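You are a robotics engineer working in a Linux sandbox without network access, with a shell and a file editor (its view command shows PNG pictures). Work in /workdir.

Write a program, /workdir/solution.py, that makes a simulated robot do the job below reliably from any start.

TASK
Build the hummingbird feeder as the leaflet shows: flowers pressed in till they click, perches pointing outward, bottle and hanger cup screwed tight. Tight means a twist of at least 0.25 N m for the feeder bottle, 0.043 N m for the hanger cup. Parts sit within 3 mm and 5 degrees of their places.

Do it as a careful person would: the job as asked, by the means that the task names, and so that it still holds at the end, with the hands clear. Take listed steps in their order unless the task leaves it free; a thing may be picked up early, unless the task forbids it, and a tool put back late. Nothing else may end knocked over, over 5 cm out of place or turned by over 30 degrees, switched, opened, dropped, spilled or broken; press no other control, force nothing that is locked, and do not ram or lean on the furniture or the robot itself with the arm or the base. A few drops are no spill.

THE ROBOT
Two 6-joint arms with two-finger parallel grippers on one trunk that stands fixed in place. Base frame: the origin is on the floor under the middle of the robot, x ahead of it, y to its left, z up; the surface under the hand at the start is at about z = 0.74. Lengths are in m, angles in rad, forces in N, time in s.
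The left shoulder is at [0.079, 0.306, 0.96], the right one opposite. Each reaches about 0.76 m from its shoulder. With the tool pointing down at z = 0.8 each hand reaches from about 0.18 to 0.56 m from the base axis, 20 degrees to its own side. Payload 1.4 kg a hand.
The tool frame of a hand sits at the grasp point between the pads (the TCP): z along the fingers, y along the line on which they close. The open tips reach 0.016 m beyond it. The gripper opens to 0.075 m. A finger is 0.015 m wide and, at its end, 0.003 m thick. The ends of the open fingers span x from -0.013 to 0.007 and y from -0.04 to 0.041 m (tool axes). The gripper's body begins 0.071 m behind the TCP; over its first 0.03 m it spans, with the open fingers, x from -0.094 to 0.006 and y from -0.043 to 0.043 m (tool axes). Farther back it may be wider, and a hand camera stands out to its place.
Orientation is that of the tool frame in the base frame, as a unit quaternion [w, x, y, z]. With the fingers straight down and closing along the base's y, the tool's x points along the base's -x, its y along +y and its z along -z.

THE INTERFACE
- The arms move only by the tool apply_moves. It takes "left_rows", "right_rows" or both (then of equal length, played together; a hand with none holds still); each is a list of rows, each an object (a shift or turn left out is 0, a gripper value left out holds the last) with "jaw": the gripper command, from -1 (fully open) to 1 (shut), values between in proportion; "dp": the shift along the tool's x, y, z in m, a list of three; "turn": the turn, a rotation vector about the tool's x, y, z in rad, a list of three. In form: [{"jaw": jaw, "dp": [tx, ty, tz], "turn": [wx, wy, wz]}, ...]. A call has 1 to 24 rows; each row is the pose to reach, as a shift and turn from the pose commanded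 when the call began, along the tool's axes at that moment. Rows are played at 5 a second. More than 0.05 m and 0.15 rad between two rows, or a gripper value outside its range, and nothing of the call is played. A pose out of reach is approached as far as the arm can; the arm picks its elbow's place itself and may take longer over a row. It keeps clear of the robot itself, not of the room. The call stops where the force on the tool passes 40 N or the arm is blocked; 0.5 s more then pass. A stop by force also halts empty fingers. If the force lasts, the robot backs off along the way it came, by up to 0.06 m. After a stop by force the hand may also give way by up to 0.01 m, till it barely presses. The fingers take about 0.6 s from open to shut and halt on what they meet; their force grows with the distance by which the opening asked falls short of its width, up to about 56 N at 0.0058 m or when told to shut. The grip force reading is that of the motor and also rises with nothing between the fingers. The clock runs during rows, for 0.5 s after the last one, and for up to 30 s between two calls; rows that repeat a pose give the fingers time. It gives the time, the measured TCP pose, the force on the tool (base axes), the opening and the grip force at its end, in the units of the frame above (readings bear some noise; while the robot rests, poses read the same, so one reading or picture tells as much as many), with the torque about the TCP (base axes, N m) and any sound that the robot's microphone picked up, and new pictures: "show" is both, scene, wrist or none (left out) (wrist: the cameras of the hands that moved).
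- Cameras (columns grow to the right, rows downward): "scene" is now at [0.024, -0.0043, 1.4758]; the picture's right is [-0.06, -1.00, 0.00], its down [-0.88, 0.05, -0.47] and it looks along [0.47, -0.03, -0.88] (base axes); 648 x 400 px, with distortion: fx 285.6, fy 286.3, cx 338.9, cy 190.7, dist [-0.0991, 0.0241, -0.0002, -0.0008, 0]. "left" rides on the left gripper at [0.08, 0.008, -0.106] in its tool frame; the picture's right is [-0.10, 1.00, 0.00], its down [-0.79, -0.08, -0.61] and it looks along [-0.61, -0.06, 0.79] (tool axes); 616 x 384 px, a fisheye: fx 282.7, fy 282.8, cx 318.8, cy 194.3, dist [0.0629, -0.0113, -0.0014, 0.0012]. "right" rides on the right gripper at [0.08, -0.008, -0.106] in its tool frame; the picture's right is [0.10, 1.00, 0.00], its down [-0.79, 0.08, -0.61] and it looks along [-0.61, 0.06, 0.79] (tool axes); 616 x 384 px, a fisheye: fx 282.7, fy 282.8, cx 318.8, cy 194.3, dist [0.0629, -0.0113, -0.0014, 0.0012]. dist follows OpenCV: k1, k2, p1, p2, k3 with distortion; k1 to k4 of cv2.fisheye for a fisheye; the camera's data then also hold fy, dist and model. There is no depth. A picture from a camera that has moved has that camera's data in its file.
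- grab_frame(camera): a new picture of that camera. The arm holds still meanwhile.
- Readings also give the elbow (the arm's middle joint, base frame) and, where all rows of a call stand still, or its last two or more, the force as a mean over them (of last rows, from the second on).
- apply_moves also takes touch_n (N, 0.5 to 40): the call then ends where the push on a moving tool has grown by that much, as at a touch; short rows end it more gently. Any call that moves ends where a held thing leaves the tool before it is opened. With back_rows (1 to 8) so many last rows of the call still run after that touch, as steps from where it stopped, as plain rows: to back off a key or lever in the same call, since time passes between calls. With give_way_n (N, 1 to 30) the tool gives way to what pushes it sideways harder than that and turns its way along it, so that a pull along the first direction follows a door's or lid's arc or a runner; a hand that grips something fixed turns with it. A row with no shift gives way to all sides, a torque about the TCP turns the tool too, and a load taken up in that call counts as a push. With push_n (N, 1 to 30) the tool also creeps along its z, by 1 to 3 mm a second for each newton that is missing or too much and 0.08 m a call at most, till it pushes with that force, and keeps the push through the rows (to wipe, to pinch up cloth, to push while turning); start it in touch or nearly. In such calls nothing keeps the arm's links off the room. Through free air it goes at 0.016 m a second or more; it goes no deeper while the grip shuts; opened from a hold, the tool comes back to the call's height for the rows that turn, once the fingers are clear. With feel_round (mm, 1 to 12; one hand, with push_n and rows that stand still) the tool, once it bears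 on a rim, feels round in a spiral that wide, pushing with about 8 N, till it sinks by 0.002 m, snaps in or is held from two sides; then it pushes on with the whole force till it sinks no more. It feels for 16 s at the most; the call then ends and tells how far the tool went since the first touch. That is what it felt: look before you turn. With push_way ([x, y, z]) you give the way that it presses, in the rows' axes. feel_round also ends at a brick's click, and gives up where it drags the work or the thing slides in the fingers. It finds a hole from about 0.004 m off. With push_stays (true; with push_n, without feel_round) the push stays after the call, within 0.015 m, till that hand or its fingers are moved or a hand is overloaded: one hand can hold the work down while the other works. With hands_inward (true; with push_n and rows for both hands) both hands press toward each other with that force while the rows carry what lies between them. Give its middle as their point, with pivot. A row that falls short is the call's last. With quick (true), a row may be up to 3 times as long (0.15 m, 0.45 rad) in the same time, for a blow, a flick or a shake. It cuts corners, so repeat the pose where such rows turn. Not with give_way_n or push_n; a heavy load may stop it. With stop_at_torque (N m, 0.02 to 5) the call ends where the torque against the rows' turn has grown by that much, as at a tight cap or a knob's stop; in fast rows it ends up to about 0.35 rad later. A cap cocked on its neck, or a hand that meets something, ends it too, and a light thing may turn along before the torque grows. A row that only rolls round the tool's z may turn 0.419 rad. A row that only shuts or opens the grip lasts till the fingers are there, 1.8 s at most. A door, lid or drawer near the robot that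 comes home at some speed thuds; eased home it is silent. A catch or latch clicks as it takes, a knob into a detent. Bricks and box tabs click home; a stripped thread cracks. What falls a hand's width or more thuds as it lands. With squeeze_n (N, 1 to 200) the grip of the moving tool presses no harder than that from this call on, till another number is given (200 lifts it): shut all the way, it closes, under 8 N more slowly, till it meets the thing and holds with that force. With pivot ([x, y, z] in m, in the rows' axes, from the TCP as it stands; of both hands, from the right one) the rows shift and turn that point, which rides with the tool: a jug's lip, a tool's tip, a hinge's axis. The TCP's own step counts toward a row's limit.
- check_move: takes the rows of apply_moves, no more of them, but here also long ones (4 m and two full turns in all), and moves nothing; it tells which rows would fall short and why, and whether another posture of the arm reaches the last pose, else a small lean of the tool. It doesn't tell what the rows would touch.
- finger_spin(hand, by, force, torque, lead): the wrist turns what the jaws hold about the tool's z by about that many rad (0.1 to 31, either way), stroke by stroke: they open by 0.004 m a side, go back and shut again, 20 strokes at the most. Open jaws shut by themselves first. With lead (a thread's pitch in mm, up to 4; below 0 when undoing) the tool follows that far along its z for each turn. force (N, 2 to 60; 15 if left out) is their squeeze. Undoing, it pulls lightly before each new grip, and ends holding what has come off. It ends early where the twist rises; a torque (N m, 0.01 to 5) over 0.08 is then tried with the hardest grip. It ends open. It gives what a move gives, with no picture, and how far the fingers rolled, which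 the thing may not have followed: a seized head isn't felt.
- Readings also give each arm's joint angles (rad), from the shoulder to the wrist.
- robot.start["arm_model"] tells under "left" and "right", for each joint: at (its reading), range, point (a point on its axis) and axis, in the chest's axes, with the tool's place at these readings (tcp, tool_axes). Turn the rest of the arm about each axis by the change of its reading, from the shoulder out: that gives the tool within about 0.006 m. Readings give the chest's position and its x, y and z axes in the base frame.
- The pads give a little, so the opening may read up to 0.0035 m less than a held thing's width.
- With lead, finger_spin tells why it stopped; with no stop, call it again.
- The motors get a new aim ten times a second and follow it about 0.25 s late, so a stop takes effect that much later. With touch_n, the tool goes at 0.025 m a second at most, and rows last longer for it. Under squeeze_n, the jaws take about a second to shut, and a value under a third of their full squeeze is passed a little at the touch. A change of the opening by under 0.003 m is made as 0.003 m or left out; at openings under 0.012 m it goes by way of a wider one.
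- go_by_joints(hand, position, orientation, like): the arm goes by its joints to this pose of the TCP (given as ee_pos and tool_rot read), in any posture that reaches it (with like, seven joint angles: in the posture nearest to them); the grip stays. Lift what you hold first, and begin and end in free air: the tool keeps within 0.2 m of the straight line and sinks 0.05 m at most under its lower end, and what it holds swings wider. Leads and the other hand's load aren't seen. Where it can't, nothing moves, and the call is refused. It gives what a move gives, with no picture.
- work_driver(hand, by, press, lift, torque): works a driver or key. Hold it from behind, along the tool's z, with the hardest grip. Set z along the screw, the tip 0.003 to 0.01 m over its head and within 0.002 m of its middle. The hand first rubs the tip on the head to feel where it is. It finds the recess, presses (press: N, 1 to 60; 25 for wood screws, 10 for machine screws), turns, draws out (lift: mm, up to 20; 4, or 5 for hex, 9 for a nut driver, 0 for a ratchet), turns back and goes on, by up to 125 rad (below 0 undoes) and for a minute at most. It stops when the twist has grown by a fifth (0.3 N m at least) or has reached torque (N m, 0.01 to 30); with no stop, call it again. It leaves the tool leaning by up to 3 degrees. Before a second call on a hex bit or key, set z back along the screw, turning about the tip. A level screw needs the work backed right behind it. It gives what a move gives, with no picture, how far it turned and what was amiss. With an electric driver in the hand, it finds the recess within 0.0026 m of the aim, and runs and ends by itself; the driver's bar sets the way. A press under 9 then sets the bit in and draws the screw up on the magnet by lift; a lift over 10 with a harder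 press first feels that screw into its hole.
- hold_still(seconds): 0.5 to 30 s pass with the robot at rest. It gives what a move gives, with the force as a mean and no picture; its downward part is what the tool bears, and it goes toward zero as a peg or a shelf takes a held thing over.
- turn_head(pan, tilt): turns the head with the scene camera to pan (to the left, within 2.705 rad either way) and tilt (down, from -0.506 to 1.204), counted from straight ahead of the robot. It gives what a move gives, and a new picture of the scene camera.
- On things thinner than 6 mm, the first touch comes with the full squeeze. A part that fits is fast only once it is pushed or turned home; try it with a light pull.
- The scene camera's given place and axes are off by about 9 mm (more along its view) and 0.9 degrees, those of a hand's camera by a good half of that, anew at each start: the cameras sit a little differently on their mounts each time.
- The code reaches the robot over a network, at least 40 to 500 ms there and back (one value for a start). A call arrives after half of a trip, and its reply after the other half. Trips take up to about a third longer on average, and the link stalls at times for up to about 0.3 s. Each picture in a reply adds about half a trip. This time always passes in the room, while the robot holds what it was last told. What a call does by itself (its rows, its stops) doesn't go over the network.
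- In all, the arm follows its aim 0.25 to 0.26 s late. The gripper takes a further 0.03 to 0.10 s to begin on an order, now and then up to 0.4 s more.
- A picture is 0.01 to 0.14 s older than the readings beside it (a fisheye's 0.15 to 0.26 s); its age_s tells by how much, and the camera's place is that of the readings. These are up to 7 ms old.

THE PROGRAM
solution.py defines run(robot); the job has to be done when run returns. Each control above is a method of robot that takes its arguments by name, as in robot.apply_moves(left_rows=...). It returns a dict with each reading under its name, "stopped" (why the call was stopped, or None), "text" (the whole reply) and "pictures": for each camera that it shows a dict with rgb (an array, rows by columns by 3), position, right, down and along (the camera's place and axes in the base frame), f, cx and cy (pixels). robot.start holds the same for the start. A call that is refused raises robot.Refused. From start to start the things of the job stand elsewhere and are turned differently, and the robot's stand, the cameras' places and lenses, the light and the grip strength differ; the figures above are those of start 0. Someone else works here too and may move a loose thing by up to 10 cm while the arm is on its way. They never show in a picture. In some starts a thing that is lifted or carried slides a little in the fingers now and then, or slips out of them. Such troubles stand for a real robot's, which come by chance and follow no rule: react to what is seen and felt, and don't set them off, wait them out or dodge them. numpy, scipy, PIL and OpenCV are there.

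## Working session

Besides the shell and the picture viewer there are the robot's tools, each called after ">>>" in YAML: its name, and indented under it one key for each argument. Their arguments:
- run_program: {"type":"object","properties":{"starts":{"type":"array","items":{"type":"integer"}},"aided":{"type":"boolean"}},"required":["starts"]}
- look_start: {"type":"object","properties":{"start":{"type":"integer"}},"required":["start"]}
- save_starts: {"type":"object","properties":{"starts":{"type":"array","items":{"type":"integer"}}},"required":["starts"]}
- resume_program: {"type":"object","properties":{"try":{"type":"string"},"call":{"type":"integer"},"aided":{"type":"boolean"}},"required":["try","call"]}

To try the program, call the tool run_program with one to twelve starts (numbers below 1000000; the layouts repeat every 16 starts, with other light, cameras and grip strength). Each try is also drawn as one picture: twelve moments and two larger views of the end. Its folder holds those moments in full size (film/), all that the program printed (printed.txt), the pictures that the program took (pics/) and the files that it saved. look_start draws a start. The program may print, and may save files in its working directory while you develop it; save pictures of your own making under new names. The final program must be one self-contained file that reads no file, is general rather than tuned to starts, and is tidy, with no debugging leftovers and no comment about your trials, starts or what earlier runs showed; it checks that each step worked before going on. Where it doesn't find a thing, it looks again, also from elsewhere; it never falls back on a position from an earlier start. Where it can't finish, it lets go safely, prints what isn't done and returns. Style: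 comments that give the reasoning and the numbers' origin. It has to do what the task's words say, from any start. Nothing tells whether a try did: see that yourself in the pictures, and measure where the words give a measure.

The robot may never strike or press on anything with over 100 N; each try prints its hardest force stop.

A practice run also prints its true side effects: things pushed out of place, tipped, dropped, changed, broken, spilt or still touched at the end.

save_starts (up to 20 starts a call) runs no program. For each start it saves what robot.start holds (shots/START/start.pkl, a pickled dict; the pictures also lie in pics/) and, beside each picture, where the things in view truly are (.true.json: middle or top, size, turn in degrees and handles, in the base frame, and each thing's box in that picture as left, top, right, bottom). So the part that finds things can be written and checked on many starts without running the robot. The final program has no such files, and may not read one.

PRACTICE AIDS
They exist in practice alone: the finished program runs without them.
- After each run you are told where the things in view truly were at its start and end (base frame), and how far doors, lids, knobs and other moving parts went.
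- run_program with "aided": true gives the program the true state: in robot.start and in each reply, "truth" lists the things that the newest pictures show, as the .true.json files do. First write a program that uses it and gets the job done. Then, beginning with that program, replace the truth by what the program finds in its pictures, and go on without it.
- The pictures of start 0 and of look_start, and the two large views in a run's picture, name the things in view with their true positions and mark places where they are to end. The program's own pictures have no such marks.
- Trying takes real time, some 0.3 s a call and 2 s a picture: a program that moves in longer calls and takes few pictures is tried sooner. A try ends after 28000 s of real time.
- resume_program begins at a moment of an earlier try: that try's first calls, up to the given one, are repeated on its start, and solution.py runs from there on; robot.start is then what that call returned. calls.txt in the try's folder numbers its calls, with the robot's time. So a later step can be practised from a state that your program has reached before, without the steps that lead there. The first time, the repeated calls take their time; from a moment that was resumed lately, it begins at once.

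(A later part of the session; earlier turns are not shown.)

```bash
cd /workdir/dev; cat src/75_finder.py src/80_plans.py
```

```text
# ---------------------------------------------------------------- finding the things

class Finder(Motion):
    """Calibration, and the search for things: coarsely from the head, then closely from the hands."""

    def overview(self):
        self.park(*self.arms)
        picture = self.robot.grab_frame(camera="scene")["pictures"]["scene"]
        return View(picture, self.head, colour_cast(picture["rgb"]))

    def overviews(self):
        """Ever more views of the table, for as long as something is missing."""
        yield self.overview()
        for y in (-0.1, -0.3, -0.5, 0.1, 0.3):
            for x in (self.edge + 0.06, self.edge + 0.22):
                point = np.array([x, y, TABLE])
                try:
                    yield self.look(self.nearer(point), point, distance=0.27, height=0.09)
                except Failed:
                    pass

    def nearer(self, point):
        """The arm on that side; the other one makes room."""
        arm = self.left if point[1] > 0 else self.right
        self.make_room(arm, point)
        return arm

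    def map_table(self, view):
        """Where the leaflets stand (they are far less red than wood), and where the table begins."""
        xs = np.arange(0.14, 0.95, 0.004)
        a = chroma(view.from_above(xs, WALL_YS, TABLE))[0] - view.cast[0]
        paper = np.cumsum((a < 0.1) & (a > -0.2) & (xs[:, None] > 0.4), 0)
        span = 20
        step = paper[2 * span:] - 2 * paper[span:-span] + paper[:-2 * span]
        step[np.cumsum(np.cumsum(step > 0.6 * span, 0) > 0, 0) > span] = 0  # the nearest step counts
        feet = np.where(step.max(0) > 0.6 * span, xs[span:-span][step.argmax(0)], 9.0)
        self.wall = ndimage.minimum_filter1d(ndimage.median_filter(feet, 3), 3)
        # The floor can have the table's colour, so the edge is counted from the leaflets, which stand 0.335 m behind it.
        self.edge = min(np.median(self.wall[abs(WALL_YS) < 0.35]), 0.75) - 0.335

    def calibrate(self):
        """Both hands look at the basin from many sides, which shows the errors of their joints and cameras."""
        for view in self.overviews():
            if view.camera is self.head:
                self.map_table(view)
                overview = view
            self.basin.stand(shift(0.45), 0.2)
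            if self.observe(view, self.basin, ANYWHERE):
                break
        else:
            raise Failed("the basin is nowhere to be seen")
        for arm in self.arms:
            ways, found, fingers = [], 0, 0
            self.park(self.other(arm))
            while found < 5 or fingers < 3:
                if len(ways) == 12:
                    raise Failed(f"the {arm.side} camera does not make out the basin and its own fingers")
                arm.jaw = 0.02 if fingers == 1 else FULL_OPENING
                view = self.look(arm, self.basin.middle(), ways, 0.2, 0.09 if found < 2 else 0.07)
                ways.append(unit(self.basin.middle() - view.pose[:3, 3]))
                if fingers < 3:
                    fingers += self.see_fingers(arm, view)
                found += self.observe(view, self.basin)
        overview.pose = self.head.pose()
        self.map_table(overview)
        self.wary = 0.008

    def patches(self, view, kind):
        """Places where a view shows a kind's colour that no known thing explains, strongest first."""
        xs, ys = np.arange(self.edge - 0.05, 0.8, 3 * MM), np.arange(-0.68, 0.5, 3 * MM)
        board = kind.colour == BOARD
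        plane = TABLE + (0.008 if board else min(kind.shape.radius / 2, 0.02))
        like = likeness(kind.colour, view.from_above(xs, ys, plane), view.cast)
        if board:
            like = like - ndimage.gaussian_filter(like, 25)
        like = like * (xs[:, None] < np.interp(ys, WALL_YS, self.wall) - 0.008)
        for thing in self.things:
            if thing.known and (thing.kind.colour != BOARD or board):
                covered = stamp(view.onto_plane(apply(thing.pose(), thing.shape.skin(3 * MM)[0]), plane), xs, ys)
                like = like * (1 - cv2.dilate(covered, np.ones((5, 5), np.uint8)))
        blur = min(kind.shape.radius / 2, 0.025) / (3 * MM)
        like = ndimage.gaussian_filter(like, blur)
        i, j = np.nonzero((like == ndimage.maximum_filter(like, int(3 * blur))) & (like > 0.07))
        return np.c_[xs[i], ys[j], np.full(len(i), plane)][np.argsort(-like[i, j])]

    def inspect(self, place, things):
        """Close views of a place, and which of the things they show."""
        arm, kind = self.nearer(place), things[0].kind
        views, ways = [], []
        for _ in range(3):
            views.append(self.look(arm, place, ways, 0.27 if kind.colour == BOARD else 0.17, 0.07))
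            ways.append(unit(place - views[-1].pose[:3, 3]))
            self.recheck(views[-1], place)
            if len(views) == 1 and kind.colour != BOARD:
                near = [spot for spot in self.patches(views[0], kind) if np.linalg.norm(spot - place) < 0.05]
                if not near:
                    return
                place = min(near, key=lambda spot: np.linalg.norm(spot - place))
            if len(views) > 1 and self.identify(views[-2:], place, things):
                return

    def recheck(self, view, place):
        """Known things next to a place steady the camera's pose."""
        for thing in self.things:
            if thing.known and thing.parent is None and thing.kind.colour != BOARD:
                if np.linalg.norm(thing.middle() - place) < 0.1 + thing.shape.radius:
                    self.observe(view, thing, 0)

    def centred(self, view, place, kind):
        """A board's patch may lie anywhere along it; this gives its middle."""
        if kind.colour != BOARD:
            return place
        points, colours = kind.shape.skin(0.7 * match_cell(kind.shape.radius))
        pose = match_poses([view], points, colours, turn(Z, circle(30, np.pi)), place, 0.08, (0,), 1, self.known_points(()))[0]
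        return np.r_[pose[:2, 3], place[2]]

    def forget_moved(self, view):
        """Loose parts whose colour is gone from their place in the head camera's view count as unknown."""
        if not self.observe(view, self.basin) and not self.observe(view, self.basin, ANYWHERE):
            self.basin.stand(self.basin.pose(), 0.03)
        for thing in self.things[1:]:
            if thing.known and thing.parent is None and thing.kind.colour != BOARD:
                points = apply(inverse(view.pose) @ thing.pose(), thing.shape.skin(3 * MM)[0])
                in_sight = view.onto_plane(apply(view.pose, points), DECK[3])[:, 0].min() > DECK[0]
                if in_sight and likeness(thing.kind.colour, view.sample(view.project(points)[None]), view.cast).mean() < 0.12:
                    thing.known = False

    def search(self, things):
        """Check the head camera's view for changes, and find those of the things whose place is not known."""
        for view in self.overviews():
            if view.camera is self.head:
                self.forget_moved(view)
            for colour in (RED, COPPER, YELLOW, GREEN, BOARD):
                tried = []
                while len(tried) < 6:
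                    missing = [thing for thing in things if not thing.known and thing.kind.colour == colour]
                    places = [place for place in (self.patches(view, missing[0].kind) if missing else ())
                              if all(np.linalg.norm(place - old) > 0.6 * missing[0].shape.radius for old in tried)]
                    if not places:
                        break
                    tried.append(places[0])
                    try:
                        self.inspect(self.centred(view, places[0], missing[0].kind), missing)
                    except Failed:
                        pass
            if all(thing.known or thing.kind.colour == BOARD for thing in things):
                return


# ---------------------------------------------------------------- choosing grips

BACK = 0.035  # the fingers come to a grip, and leave it, straight along themselves from this far
LIFT = 0.03
LEAST = 1.2 * MM  # the tightest clearance that is planned for fingers
HANDOVER = 2.5  # its cost, against those of tight or awkward grips
# The giver's hand poses that are tried for a hand-over: in front of the robot, a little above the table.
MEETINGS = combos(shift([0.33, 0.41]), shift(y=[-0.1, 0, 0.1]), shift(z=TABLE + np.array([0.09, 0.15])), all_turns(70, 10))


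Pick = namedtuple("Pick", "cost thing arm index grip width opening")


def awkwardness(postures, clearance):
    """A cost for tight spots and for postures near the arm's limits; infinite where it does not go at all."""
    free = leeway(postures).min(-1)
    return np.where((free > 0.06) & (clearance > LEAST), 2 * ramp(free, 0.35, 0.06) + 3 * ramp(clearance, 6 * MM, LEAST), np.inf)


def along(poses, distances):
    return poses[..., None, :, :] @ shift(z=-np.asarray(distances))


class Planner(Finder):
    """Which hand takes a part, and how, so that it can be mounted; by way of the other hand if need be."""

    def hand_clearance(self, arm, postures, openings, without):
        """The least clearance over each row of postures (n, m, 6), with each row's opening."""
        least = np.full(len(postures), -1.0)
        for opening in np.unique(openings):
            rows = np.flatnonzero((openings == opening) & (leeway(postures).min(-1) > 0.06))
            for some in np.array_split(rows, len(rows) // 100 + 1):
                centres, radii = arm_spheres(arm.joints.frames(postures[some]), opening)
                least[some] = np.minimum(self.clearance(centres, radii, without, 6 * MM), from_refusal(arm, postures[some], opening)).min(-1)
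        return least

    def picks(self, arm, thing, lean=0.0):
        """All ways to take a thing where it lies.  lean: tilts its grips, which are 15 degrees apart, a little more."""
        grips = thing.kind.grips
        leaning = grips.poses @ turn(Y, lean)
        poses = thing.pose() @ leaning
        postures = arm.solve(np.concatenate([along(poses, [0, 0.012, BACK]), (shift(z=LIFT) @ poses)[:, None]], 1))
        openings = np.minimum(grips.widths + [[16 * MM], [9 * MM]], FULL_OPENING)
        costs = np.array([awkwardness(postures, self.hand_clearance(arm, postures, some, [thing]))
                          + ramp(grips.gaps[k], 4 * MM, 0) + 0.6 * k for k, some in enumerate(openings)])
        choice = costs.argmin(0), np.arange(len(poses))
        costs = costs[choice] + 1.5 * (1 + poses[:, 2, 2]) + grips.costs + thing.trouble(arm)
        return [Pick(costs[k], thing, arm, k, leaning[k], grips.widths[k], openings[choice][k]) for k in np.flatnonzero(np.isfinite(costs))]

    def all_picks(self, things, lean=0.0):
        return sorted((pick for thing in things for arm in self.arms for pick in self.picks(arm, thing, lean)), key=lambda pick: pick.cost)

    def puts(self, arm, thing, grips, widths, seats):
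        """For each grip: what it costs to mount the thing with it, and the best of the seats (basin's frame)."""
        poses = (self.basin.pose() @ seats)[None] @ grips[:, None]
        flat = poses.reshape(-1, 4, 4)
        postures = arm.solve(np.concatenate([along(flat, [0, 0.015, BACK]), (shift(z=LIFT) @ flat)[:, None]], 1))
        openings = np.repeat(widths, len(seats)) + 7 * MM
        costs = awkwardness(postures, self.hand_clearance(arm, postures, openings, [thing])) + 5 * (1 + flat[:, 2, 2])
        # A camera that is nearly level with the part sees neither the seat nor, behind the collar, the part.
        costs += 8 * ramp(unit((flat @ arm.camera.value)[:, :3, 3] - flat[:, :3, 3])[:, 2], 0.5, 0.1)
        costs = costs.reshape(len(grips), len(seats))
        if thing.kind.screwed:  # the seats run counterclockwise; the hand needs room to turn the other way
            blocked = np.isinf(costs)
            costs += 0.5 * blocked.sum(1, keepdims=True) + 2 * sum(np.roll(blocked, k, 1).astype(int) for k in (1, 2, 3))
        return costs.min(1), seats[costs.argmin(1)]

    def meetings(self, giver):
        postures = giver.solve(MEETINGS)
        good = leeway(postures) > 0.2
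        centres, radii = arm_spheres(giver.joints.frames(postures[good]), 0.04)
        good[good] = np.minimum(self.clearance(centres, radii), from_refusal(giver, postures[good], 0.04)) > 0.9 * ROOM
        return MEETINGS[good], postures[good]

    def meeting(self, giver, thing, grip, other_grip, choices):
        """The cost of a hand-over between two grips, and the giver's posture for it."""
        taker, (poses, postures) = self.other(giver), choices
        parts = poses @ inverse(grip)
        takes = taker.solve(along(parts @ other_grip, [0, BACK]))
        backs = giver.solve(poses @ shift(z=-BACK))
        # Low, and not over the basin, in case the part should drop.
        costs = (awkwardness(np.concatenate([takes, postures[:, None], backs[:, None]], 1), ROOM) + (parts[:, 2, 3] - TABLE) / 0.12
                 + ramp(np.linalg.norm(parts[:, :2, 3] - self.basin.pose()[:2, 3], axis=1), 0.14, 0.08)
                 + 2 * ramp(parts[:, 0, 3] - self.edge, 0.08, 0))
        for k in np.argsort(costs)[:12]:
            if np.isinf(costs[k]):
                break
            centres, radii = arm_spheres(taker.joints.frames(takes[k]), FULL_OPENING)
            own_centres, own_radii = arm_spheres(giver.joints.frames(postures[k]), 0.04)
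            links = len(LINK_SPHERES)
            apart = min(gaps(centres[:, -links:], radii[-links:], own_centres, own_radii).min(),
                        gaps(centres, radii, own_centres[-links:], own_radii[-links:]).min())
            points = apply(parts[k], thing.shape.skin(8 * MM)[0])
            if min(apart, self.clearance(centres, radii, [thing]).min(), self.clearance(points, 0.005, [thing]),
                   from_refusal(taker, takes[k], FULL_OPENING).min()) > 0.9 * ROOM:
                return costs[k], postures[k]
        return np.inf, None

    @staticmethod
    def share(grip, width, other_grips, other_widths):
        """The gap between two hands on one part, as the second comes open and the first leaves open."""
        out = []
        for other, other_width in zip(inverse(grip) @ other_grips, other_widths):
            least = -1.0
            if other[2, 2] < 0.55:  # nearer to parallel than this, the grippers' bodies always meet
                least = 1.0
                for first, second, pose in ((width, other_width + 11 * MM, other), (other_width, width + 8 * MM, inverse(other))):
                    still, moving = hand_spheres(first), hand_spheres(second)
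                    if least > 0:
                        least = min(least, gaps(apply(along(pose, [0, 0.01, 0.022]), moving[:, :3]), moving[:, 3], still[:, :3], still[:, 3]).min())
            out.append(least)
        return np.array(out)

    def onward(self, giver, thing, grip, width, goals, depth):
        """The cheapest way on from a grip by hand-overs: its cost, the taker's grip and the giver's posture.

        goals: for each arm, what it costs to mount the thing with each grip.
        """
        taker, grips = self.other(giver), thing.kind.grips
        costs = goals[taker].copy() if depth == 1 else grips.costs.copy()
        usable = np.flatnonzero(np.isfinite(costs))
        between = self.share(grip, width, grips.poses[usable], grips.widths[usable])
        costs[usable] += np.where(between > 1.5 * MM, 3 * ramp(between, 7 * MM, 1.5 * MM), np.inf)
        best = np.inf, None, None
        for k in np.argsort(costs)[:8 if depth == 1 else 25]:
            if costs[k] + HANDOVER * depth >= best[0]:
                break
            cost, posture = self.meeting(giver, thing, grip, grips.poses[k], self.choices[giver])
            if depth > 1 and np.isfinite(cost):
                cost += self.onward(taker, thing, grips.poses[k], grips.widths[k], goals, depth - 1)[0]
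            best = min(best, (costs[k] + cost + HANDOVER, k, posture), key=lambda way: way[0])
        return best

    def goals(self, thing, seats):
        """What it costs each arm to mount a thing with each of its grips."""
        grips, costs = thing.kind.grips, {}
        self.choices = {arm: self.meetings(arm) for arm in self.arms}
        for arm in self.arms:
            costs[arm] = np.full(len(grips.poses), np.inf)
            costs[arm][grips.mounts] = self.puts(arm, thing, grips.poses[grips.mounts], grips.widths[grips.mounts], seats)[0]
        return costs

    def plan(self, things, goals):
        """The pick that leads to mounting one of the things most easily, or None."""
        for lean in np.array([0, 5, -5]) * DEG:
            picks = self.all_picks(things, lean)
            least, best = min([(np.inf, None)] + [(pick.cost + goals[pick.arm][pick.index], pick) for pick in picks], key=lambda way: way[0])
            for depth, count in ((1, 60), (2, 6)):
                floor = HANDOVER * depth + min(costs.min() for costs in goals.values())
                for pick in picks[:count]:
                    if pick.cost + floor + 1 < least and (depth == 1 or best is None):
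                        cost = pick.cost + self.onward(pick.arm, pick.thing, pick.grip, pick.width, goals, depth)[0]
                        least, best = min((least, best), (cost, pick), key=lambda way: way[0])
            if best:
                return best
```

```bash
cd /workdir/dev; cat src/85_handling.py src/87_sliding.py
```

```text
# ---------------------------------------------------------------- taking, handing over, inserting

FOR_GRIP = spread((1.2 * MM, 0.8 * MM, 1.2 * MM), 0.04)  # allowed misses, along and about the tool's axes
FOR_FIT = spread((0.6 * MM, 0.6 * MM, 1.5 * MM), (0.02, 0.02, 0.012))  # and a part's, over its hole
COAXING = 4  # N: enough for a chamfer to take hold, too little to tilt a part in the fingers


class Hole:
    """Where a hole's mouth truly is, from where it is seen, as weighted guesses.

    One camera is least sure of the depth along its line of sight.  So the height at which a part
    meets the rim also tells to which side the hole lies.
    """
    CATCH = 1.5 * MM  # the chamfers draw a part in from this far

    def __init__(self, chance, sight):
        self.places = chance.standard_t(5, (600, 3)) * [1.1 * MM, 1.1 * MM, 0.7 * MM] + chance.normal(0, 2 * MM, (600, 1)) * sight
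        self.odds, self.guess = np.ones(len(self.places)), np.zeros(2)

    def missed(self, touch):
        flat = self.places[:, :2]
        self.odds *= 0.15 + ramp(np.linalg.norm(flat - touch[:2], axis=1), 0.6 * self.CATCH, 1.4 * self.CATCH)
        self.odds *= 0.3 + np.exp(-((self.places[:, 2] - touch[2]) / (1.7 * MM)) ** 2)
        self.guess = flat[((np.linalg.norm(flat[:, None] - flat, axis=2) < self.CATCH) @ self.odds).argmax()]


class Handling(Planner):
    def sight(self, arm, *things):
        """A new view from the arm where it stands, which has to show these things."""
        view = arm.view()
        for thing in things:
            if not self.observe(view, thing):
                raise Failed(f"the {arm.side} camera does not find the {thing.kind.name}")

    def reach_for(self, arm, thing, grip, opening):
        """Bring the open fingers round a thing, looking at it on the way."""
        planned = thing.pose() @ grip
        arm.set_jaw(opening)
        before, there = arm.solve(along(planned, [BACK, -0.003]))
        self.go(arm, before, [there])
        for back in (0.018, 0):
            self.sight(arm, thing)
            target = thing.pose() @ grip
            leave = 1 if thing.parent is None and thing.kind is not BOTTLE else 2  # loose parts lie in tight spots
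            if np.linalg.norm(target[:3, 3] - planned[:3, 3]) > leave * 6 * MM or angle_between(target, planned) > leave * 0.12:
                raise Changed(f"the {thing.kind.name} is not where it was")
            arm.glide(target @ shift(z=-back))
            arm.settle(np.eye(4), target @ shift(z=-back), FOR_GRIP, 2 if back else 5)
        if np.linalg.norm(arm.pose()[:3, 3] - target[:3, 3]) > 4 * MM:
            raise Failed(f"the {arm.side} hand does not get to the {thing.kind.name}")

    def move_clear(self, arm, ways):
        """The first that the arm can do of these moves (back along the fingers, upward)."""
        for back, up in ways:
            pose = shift(z=up) @ arm.pose() @ shift(z=-back)
            if leeway(arm.line_to(pose, 4)).min() > 0:
                return arm.glide(pose, 0.005)

    def back_off(self, arm):
        self.move_clear(arm, ((BACK, 0), (BACK / 2, LIFT / 2), (0, LIFT), (BACK / 3, 0)))

    def close_on(self, arm, thing, width):
        arm.relax()
        arm.set_jaw(0, squeeze_n=thing.kind.squeeze)
        arm.span = width
        if not arm.gripping() or arm.width > 1.1 * width + 1.5 * MM:  # over its corners a part is up to a tenth wider
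            raise Failed(f"the {arm.side} fingers have not closed on the {thing.kind.name}")

    def hold(self, arm, thing, grip):
        thing.put(arm.hand, thing.pose(), spread((1 * MM, 2 * MM, 1 * MM), 0.08), SLACK_HELD)
        arm.held, arm.grip = thing, grip

    def open_up(self, arm):
        """Open a little; first the springs are unwound, or the hand would jump."""
        arm.relax()
        arm.set_jaw(max(arm.span, arm.width) + 8 * MM)
        arm.held = None

    def grasp(self, pick):
        """Close a hand on a thing.  A pick that fails is remembered, so that others are tried first."""
        try:
            self.make_room(pick.arm, pick.thing.middle())
            self.reach_for(pick.arm, pick.thing, pick.grip, pick.opening)
            self.close_on(pick.arm, pick.thing, pick.width)
        except Failed as mishap:
            if not isinstance(mishap, Changed):
                pick.thing.failed.append(pick)
            raise

    def take(self, pick):
        self.grasp(pick)
        self.hold(pick.arm, pick.thing, pick.index)
        pick.arm.glide(shift(z=LIFT) @ pick.arm.pose(), 0.005)
        self.observe(pick.arm.view(), pick.thing)

    def hand_over(self, giver, k, posture):
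        thing, taker = giver.held, self.other(giver)
        grips = thing.kind.grips
        self.park(taker)
        self.go(giver, posture)
        self.observe(giver.view(), thing)
        self.reach_for(taker, thing, grips.poses[k], grips.widths[k] + 11 * MM)
        self.close_on(taker, thing, grips.widths[k])
        self.hold(taker, thing, k)
        self.open_up(giver)
        self.back_off(giver)
        self.observe(taker.view(), thing)

    def bring(self, thing, seats):
        """Hand a held part over until a hand can mount it; gives that arm and the seat."""
        goals = self.goals(thing, seats)
        for _ in range(4):
            arm = self.left if self.left.held is thing else self.right
            grip, cost, seat = inverse(thing.value), np.inf, None
            if thing.kind.grips.mounts[arm.grip]:
                (cost,), (seat,) = self.puts(arm, thing, grip[None], np.array([arm.span]), seats)
            for depth in (1, 2):
                other_cost, k, posture = self.onward(arm, thing, grip, arm.span, goals, depth)
                if np.isfinite(min(cost, other_cost)):
                    break
            else:
                break
            if cost < other_cost + 1:
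                return arm, seat
            self.hand_over(arm, k, posture)
        raise Failed(f"no hand can mount the {thing.kind.name} as it is held")

    def lay_down(self, arm):
        """Put the held part on a free spot of the table, as low-lying as the grip allows."""
        thing = arm.held
        spots = combos(shift(self.edge + np.array([0.08, 0.14, 0.2])), shift(y=np.arange(-0.42, 0.43, 0.06)))
        spots = spots[self.clearance(spots[:, None, :3, 3] + [0, 0, TABLE + 0.02], thing.shape.radius, table=False) > 0.9 * ROOM]
        turns = combos(turn(Z, circle(8)), turn(Y, np.array([0, -30, 30, -60]) * DEG), turn(X, np.array([0, -30, 30]) * DEG), DOWN, thing.value)
        points = apply(turns, thing.shape.skin(8 * MM)[0])
        middles, heights = points.mean(1), points[..., 2].min(1)
        parts = combos(spots, shift(-middles[:, 0], -middles[:, 1], TABLE + 2 * MM - heights) @ turns)
        hands = parts @ inverse(thing.value)
        postures = arm.solve(np.concatenate([along(hands, [0, BACK]), (shift(z=LIFT) @ hands)[:, None]], 1))
        costs = (awkwardness(postures, ROOM) + np.tile(middles[:, 2] - heights, len(spots)) / 0.004 + hands[:, 2, 2]
                 + np.linalg.norm(hands[:, :3, 3] - [0.38, -0.15 * arm.sign, TABLE], axis=1) / 0.1)
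        self.park(self.other(arm))
        clear = (k for k in np.argsort(costs)[:min(600, np.isfinite(costs).sum())]
                 if self.hand_clearance(arm, postures[k][None], np.array([arm.span + 8 * MM]), [thing])[0] > 3 * MM)
        for k in islice(clear, 12):
            corners = self.route(arm, postures[k, 2])
            if corners:
                arm.travel(corners)
                arm.glide(hands[k], 0.005)
                self.open_up(arm)
                thing.lose()  # it may tumble
                return self.back_off(arm)
        raise Failed(f"there is no room to lay the {thing.kind.name} down")

    def watch(self, arms, thing):
        """Views of a part and the basin from these arms; gives those of the two that were seen.

        Only the first arm, which is near, is trusted to find a small part afresh.
        """
        views = [(arm.view(), MOVED if arm is arms[0] or thing.kind is BOTTLE else 0) for arm in arms]
        return {one for view, reach in views for one, far in ((self.basin, MOVED), (thing, reach)) if self.observe(view, one, far)}

    def spot(self, arm, point, ways):
        """Post the other arm's camera across these lines of sight, where it can, and add its own to them.

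        Gives the arms that see.
        """
        other = self.other(arm)
        try:
            self.post(other, point, ways, 0.2, without=self.family(self.basin))
        except Blocked:
            return [arm]
        ways.append(unit(point - other.camera.pose()[:3, 3]))
        return [arm, other]

    def over(self, thing, seat):
        """Where a part is, in the frame of a seat on the basin."""
        return (inverse(self.basin.pose() @ seat) @ thing.pose())[:3, 3]

    def plunge(self, arm, step, seat):
        """Down through the mouth; where the part stops, a light push lets its chamfer centre it."""
        thing = arm.held
        for height in np.arange(step.mouth - 0.007, step.inside - 0.008, -0.006):
            arm.glide(self.basin.pose() @ seat @ shift(z=height) @ inverse(thing.value), 0.003)
            if self.over(thing, seat)[2] > max(height + 0.002, step.inside):
                arm.press(thing.middle(), -COAXING * Z)
            if not step.inside < self.over(thing, seat)[2] < height + 0.002:
                return

    def insert(self, arm, step, seat):
        """Get the held part into the mouth of its seat on the basin, trying round the place that the pictures show."""
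        thing, planned = arm.held, self.basin.pose()
        mouth = planned @ seat @ shift(z=step.mouth)

        def look(watchers):
            seen = self.watch(watchers, thing)
            if not arm.gripping():
                raise Failed(f"the {thing.kind.name} has slipped out of the fingers")
            if np.linalg.norm(self.basin.pose()[:3, 3] - planned[:3, 3]) > 0.02 or angle_between(self.basin.pose(), planned) > 0.25:
                raise Changed("the basin is not where it was")
            return seen

        self.make_room(arm, self.basin.middle())
        above, pressed = arm.solve(mouth @ shift(z=[0.018, -0.015 - step.mouth]) @ inverse(thing.value))
        self.go(arm, above, [pressed])
        watchers, ways = [arm], [unit(mouth[:3, 3] - arm.camera.pose()[:3, 3])]
        seen = look(watchers)
        # The bottle and the cup hide their ends from their own hand's camera, and the cover may hide the basin.
        for count in range(3):
            if self.basin not in seen or (thing.kind.screwed and count < 2):
                watchers = self.spot(arm, mouth[:3, 3] + 0.01 * Z, ways)
                seen |= look(watchers)
        if self.basin not in seen:
            raise Failed("neither camera finds the basin")
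        hole = Hole(self.chance, ways[0] @ mouth[:3, :3] * (len(watchers) == 1))
        for attempt in range(14):
            if attempt % 5 == 4:
                watchers = self.spot(arm, mouth[:3, 3] + 0.01 * Z, ways)
            aimed = seat @ shift(*hole.guess)
            arm.glide(self.basin.pose() @ aimed @ shift(z=step.mouth + 0.005) @ inverse(thing.value), 0.005)
            look(watchers)
            arm.settle(thing.value, self.basin.pose() @ aimed @ shift(z=step.mouth + 0.003), FOR_FIT, 3)
            self.plunge(arm, step, aimed)
            look(watchers)
            place, down = self.over(thing, seat), arm.pose()
            if "snap" in arm.heard or (place[2] < step.inside and np.hypot(*place[:2]) < 5 * MM):
                return
            hole.missed(place - step.mouth * Z)
            arm.glide(shift(z=step.mouth + 0.007 - place[2]) @ down, 0.005)
            if thing.kind.screwed and arm.load() > thing.kind.weight + 0.6 * BASIN.weight:  # the thread had caught after all
                return arm.glide(down, 0.003)
        raise Failed(f"the {thing.kind.name} does not go into its seat")


# ---------------------------------------------------------------- sliding the basin

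SHOULDERS = np.array([[0.06, 0.3], [0.06, -0.3]])
PERCH_SEATS = turn(Z, THIRDS) @ shift(SOCKET_CIRCLE * MM, 0, 0.0034)
# Where the perches will be, and the fingers that set them.
APRON = apply(PERCH_SEATS, np.array([[33, -21, 25], [33, 0, 25], [33, 21, 25], [0, -20, 25], [0, 20, 25]]) * MM).reshape(-1, 3)


class Sliding(Handling):
    """The basin is slid by one of its sockets to where the hands can work on it."""

    def unease(self, poses, reach, apron):
        """A cost for each place of the basin: 1 for each cm by which the nearer arm is farther off than reach."""
        radii = np.sort(np.linalg.norm(poses[:, None, :2, 3] - SHOULDERS, axis=2), 1)
        costs = 100 * np.maximum(radii[:, 0] - reach, 0) + 20 * np.maximum(radii[:, 1] - reach - 0.07, 0)
        costs += 100 * np.maximum(max(self.edge + 0.08, DECK[0] + 0.175) - poses[:, 0, 3], 0) ** 0.7
        if apron:
            costs += 8 * ramp(self.clearance(apply(poses, APRON), 0.0, self.family(self.basin), 0.03, False), 0.03, 0)
        return costs

    def slide_path(self, target):
        """The basin's poses straight to a target, or None if it would touch something on the way."""
        start = self.basin.pose()
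        way, yaw = target[:3, 3] - start[:3, 3], to_twist(inverse(start) @ target)[5]
        shares = eased(int((np.linalg.norm(way) + 0.1 * abs(yaw)) / 0.008) + 3)
        poses = shift(*(shares[:, None] * way).T) @ start @ turn(Z, shares * yaw)
        points = np.vstack([apply(local, shape.skin(8 * MM)[0]) for shape, local in self.members(self.basin)])
        points = points[np.hypot(points[:, 0], points[:, 1]) > 0.052]
        gap = self.clearance(apply(poses[::2], points), 0.0, self.family(self.basin), table=False)
        return poses if gap.min() > min(0.012, gap[0] - 2 * MM) and gap[-1] > 0.012 else None

    def plan_slide(self, reach, apron):
        """The best slide that is worth its trouble, as the pick and the basin's poses; or None."""
        start, steps = self.basin.pose(), np.arange(-12, 13) * 0.02
        targets = combos(shift(steps[:18]), shift(y=steps), start, turn(Z, np.array([0, -25, 25, -50, 50]) * DEG))
        costs = (self.unease(targets, reach, apron) + np.linalg.norm(targets[:, :3, 3] - start[:3, 3], axis=1) / 0.06
                 + angle_between(targets, start))
        worth = np.flatnonzero(costs < self.unease(start[None], reach, apron)[0] - 1.5)
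        picks = self.all_picks([self.basin])[:30] if len(worth) else []
        for index in worth[np.argsort(costs[worth])][:600]:
            poses = self.slide_path(targets[index])
            for pick in picks if poses is not None else ():
                hands = np.concatenate([poses[::3] @ pick.grip, along(poses[-1] @ pick.grip, [0, BACK])])
                if self.hand_clearance(pick.arm, pick.arm.solve(hands)[None], np.array([pick.opening]), self.family(self.basin))[0] > 4 * MM:
                    return pick, poses

    def bring_near(self, reach, apron):
        """Slide the basin, in up to three legs, while that gains anything."""
        for _ in range(3):
            slide = self.plan_slide(reach, apron)
            if slide is None:
                return
            pick, poses = slide
            arm = pick.arm
            self.park(self.other(arm))
            self.grasp(pick)
            grip = inverse(self.basin.pose()) @ arm.pose()
            try:
                arm.follow(arm.solve_near(poses @ grip))
            finally:
                self.basin.stand(arm.pose() @ inverse(grip), 4 * MM)
            self.open_up(arm)
            self.back_off(arm)
            self.sight(arm, self.basin)
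```

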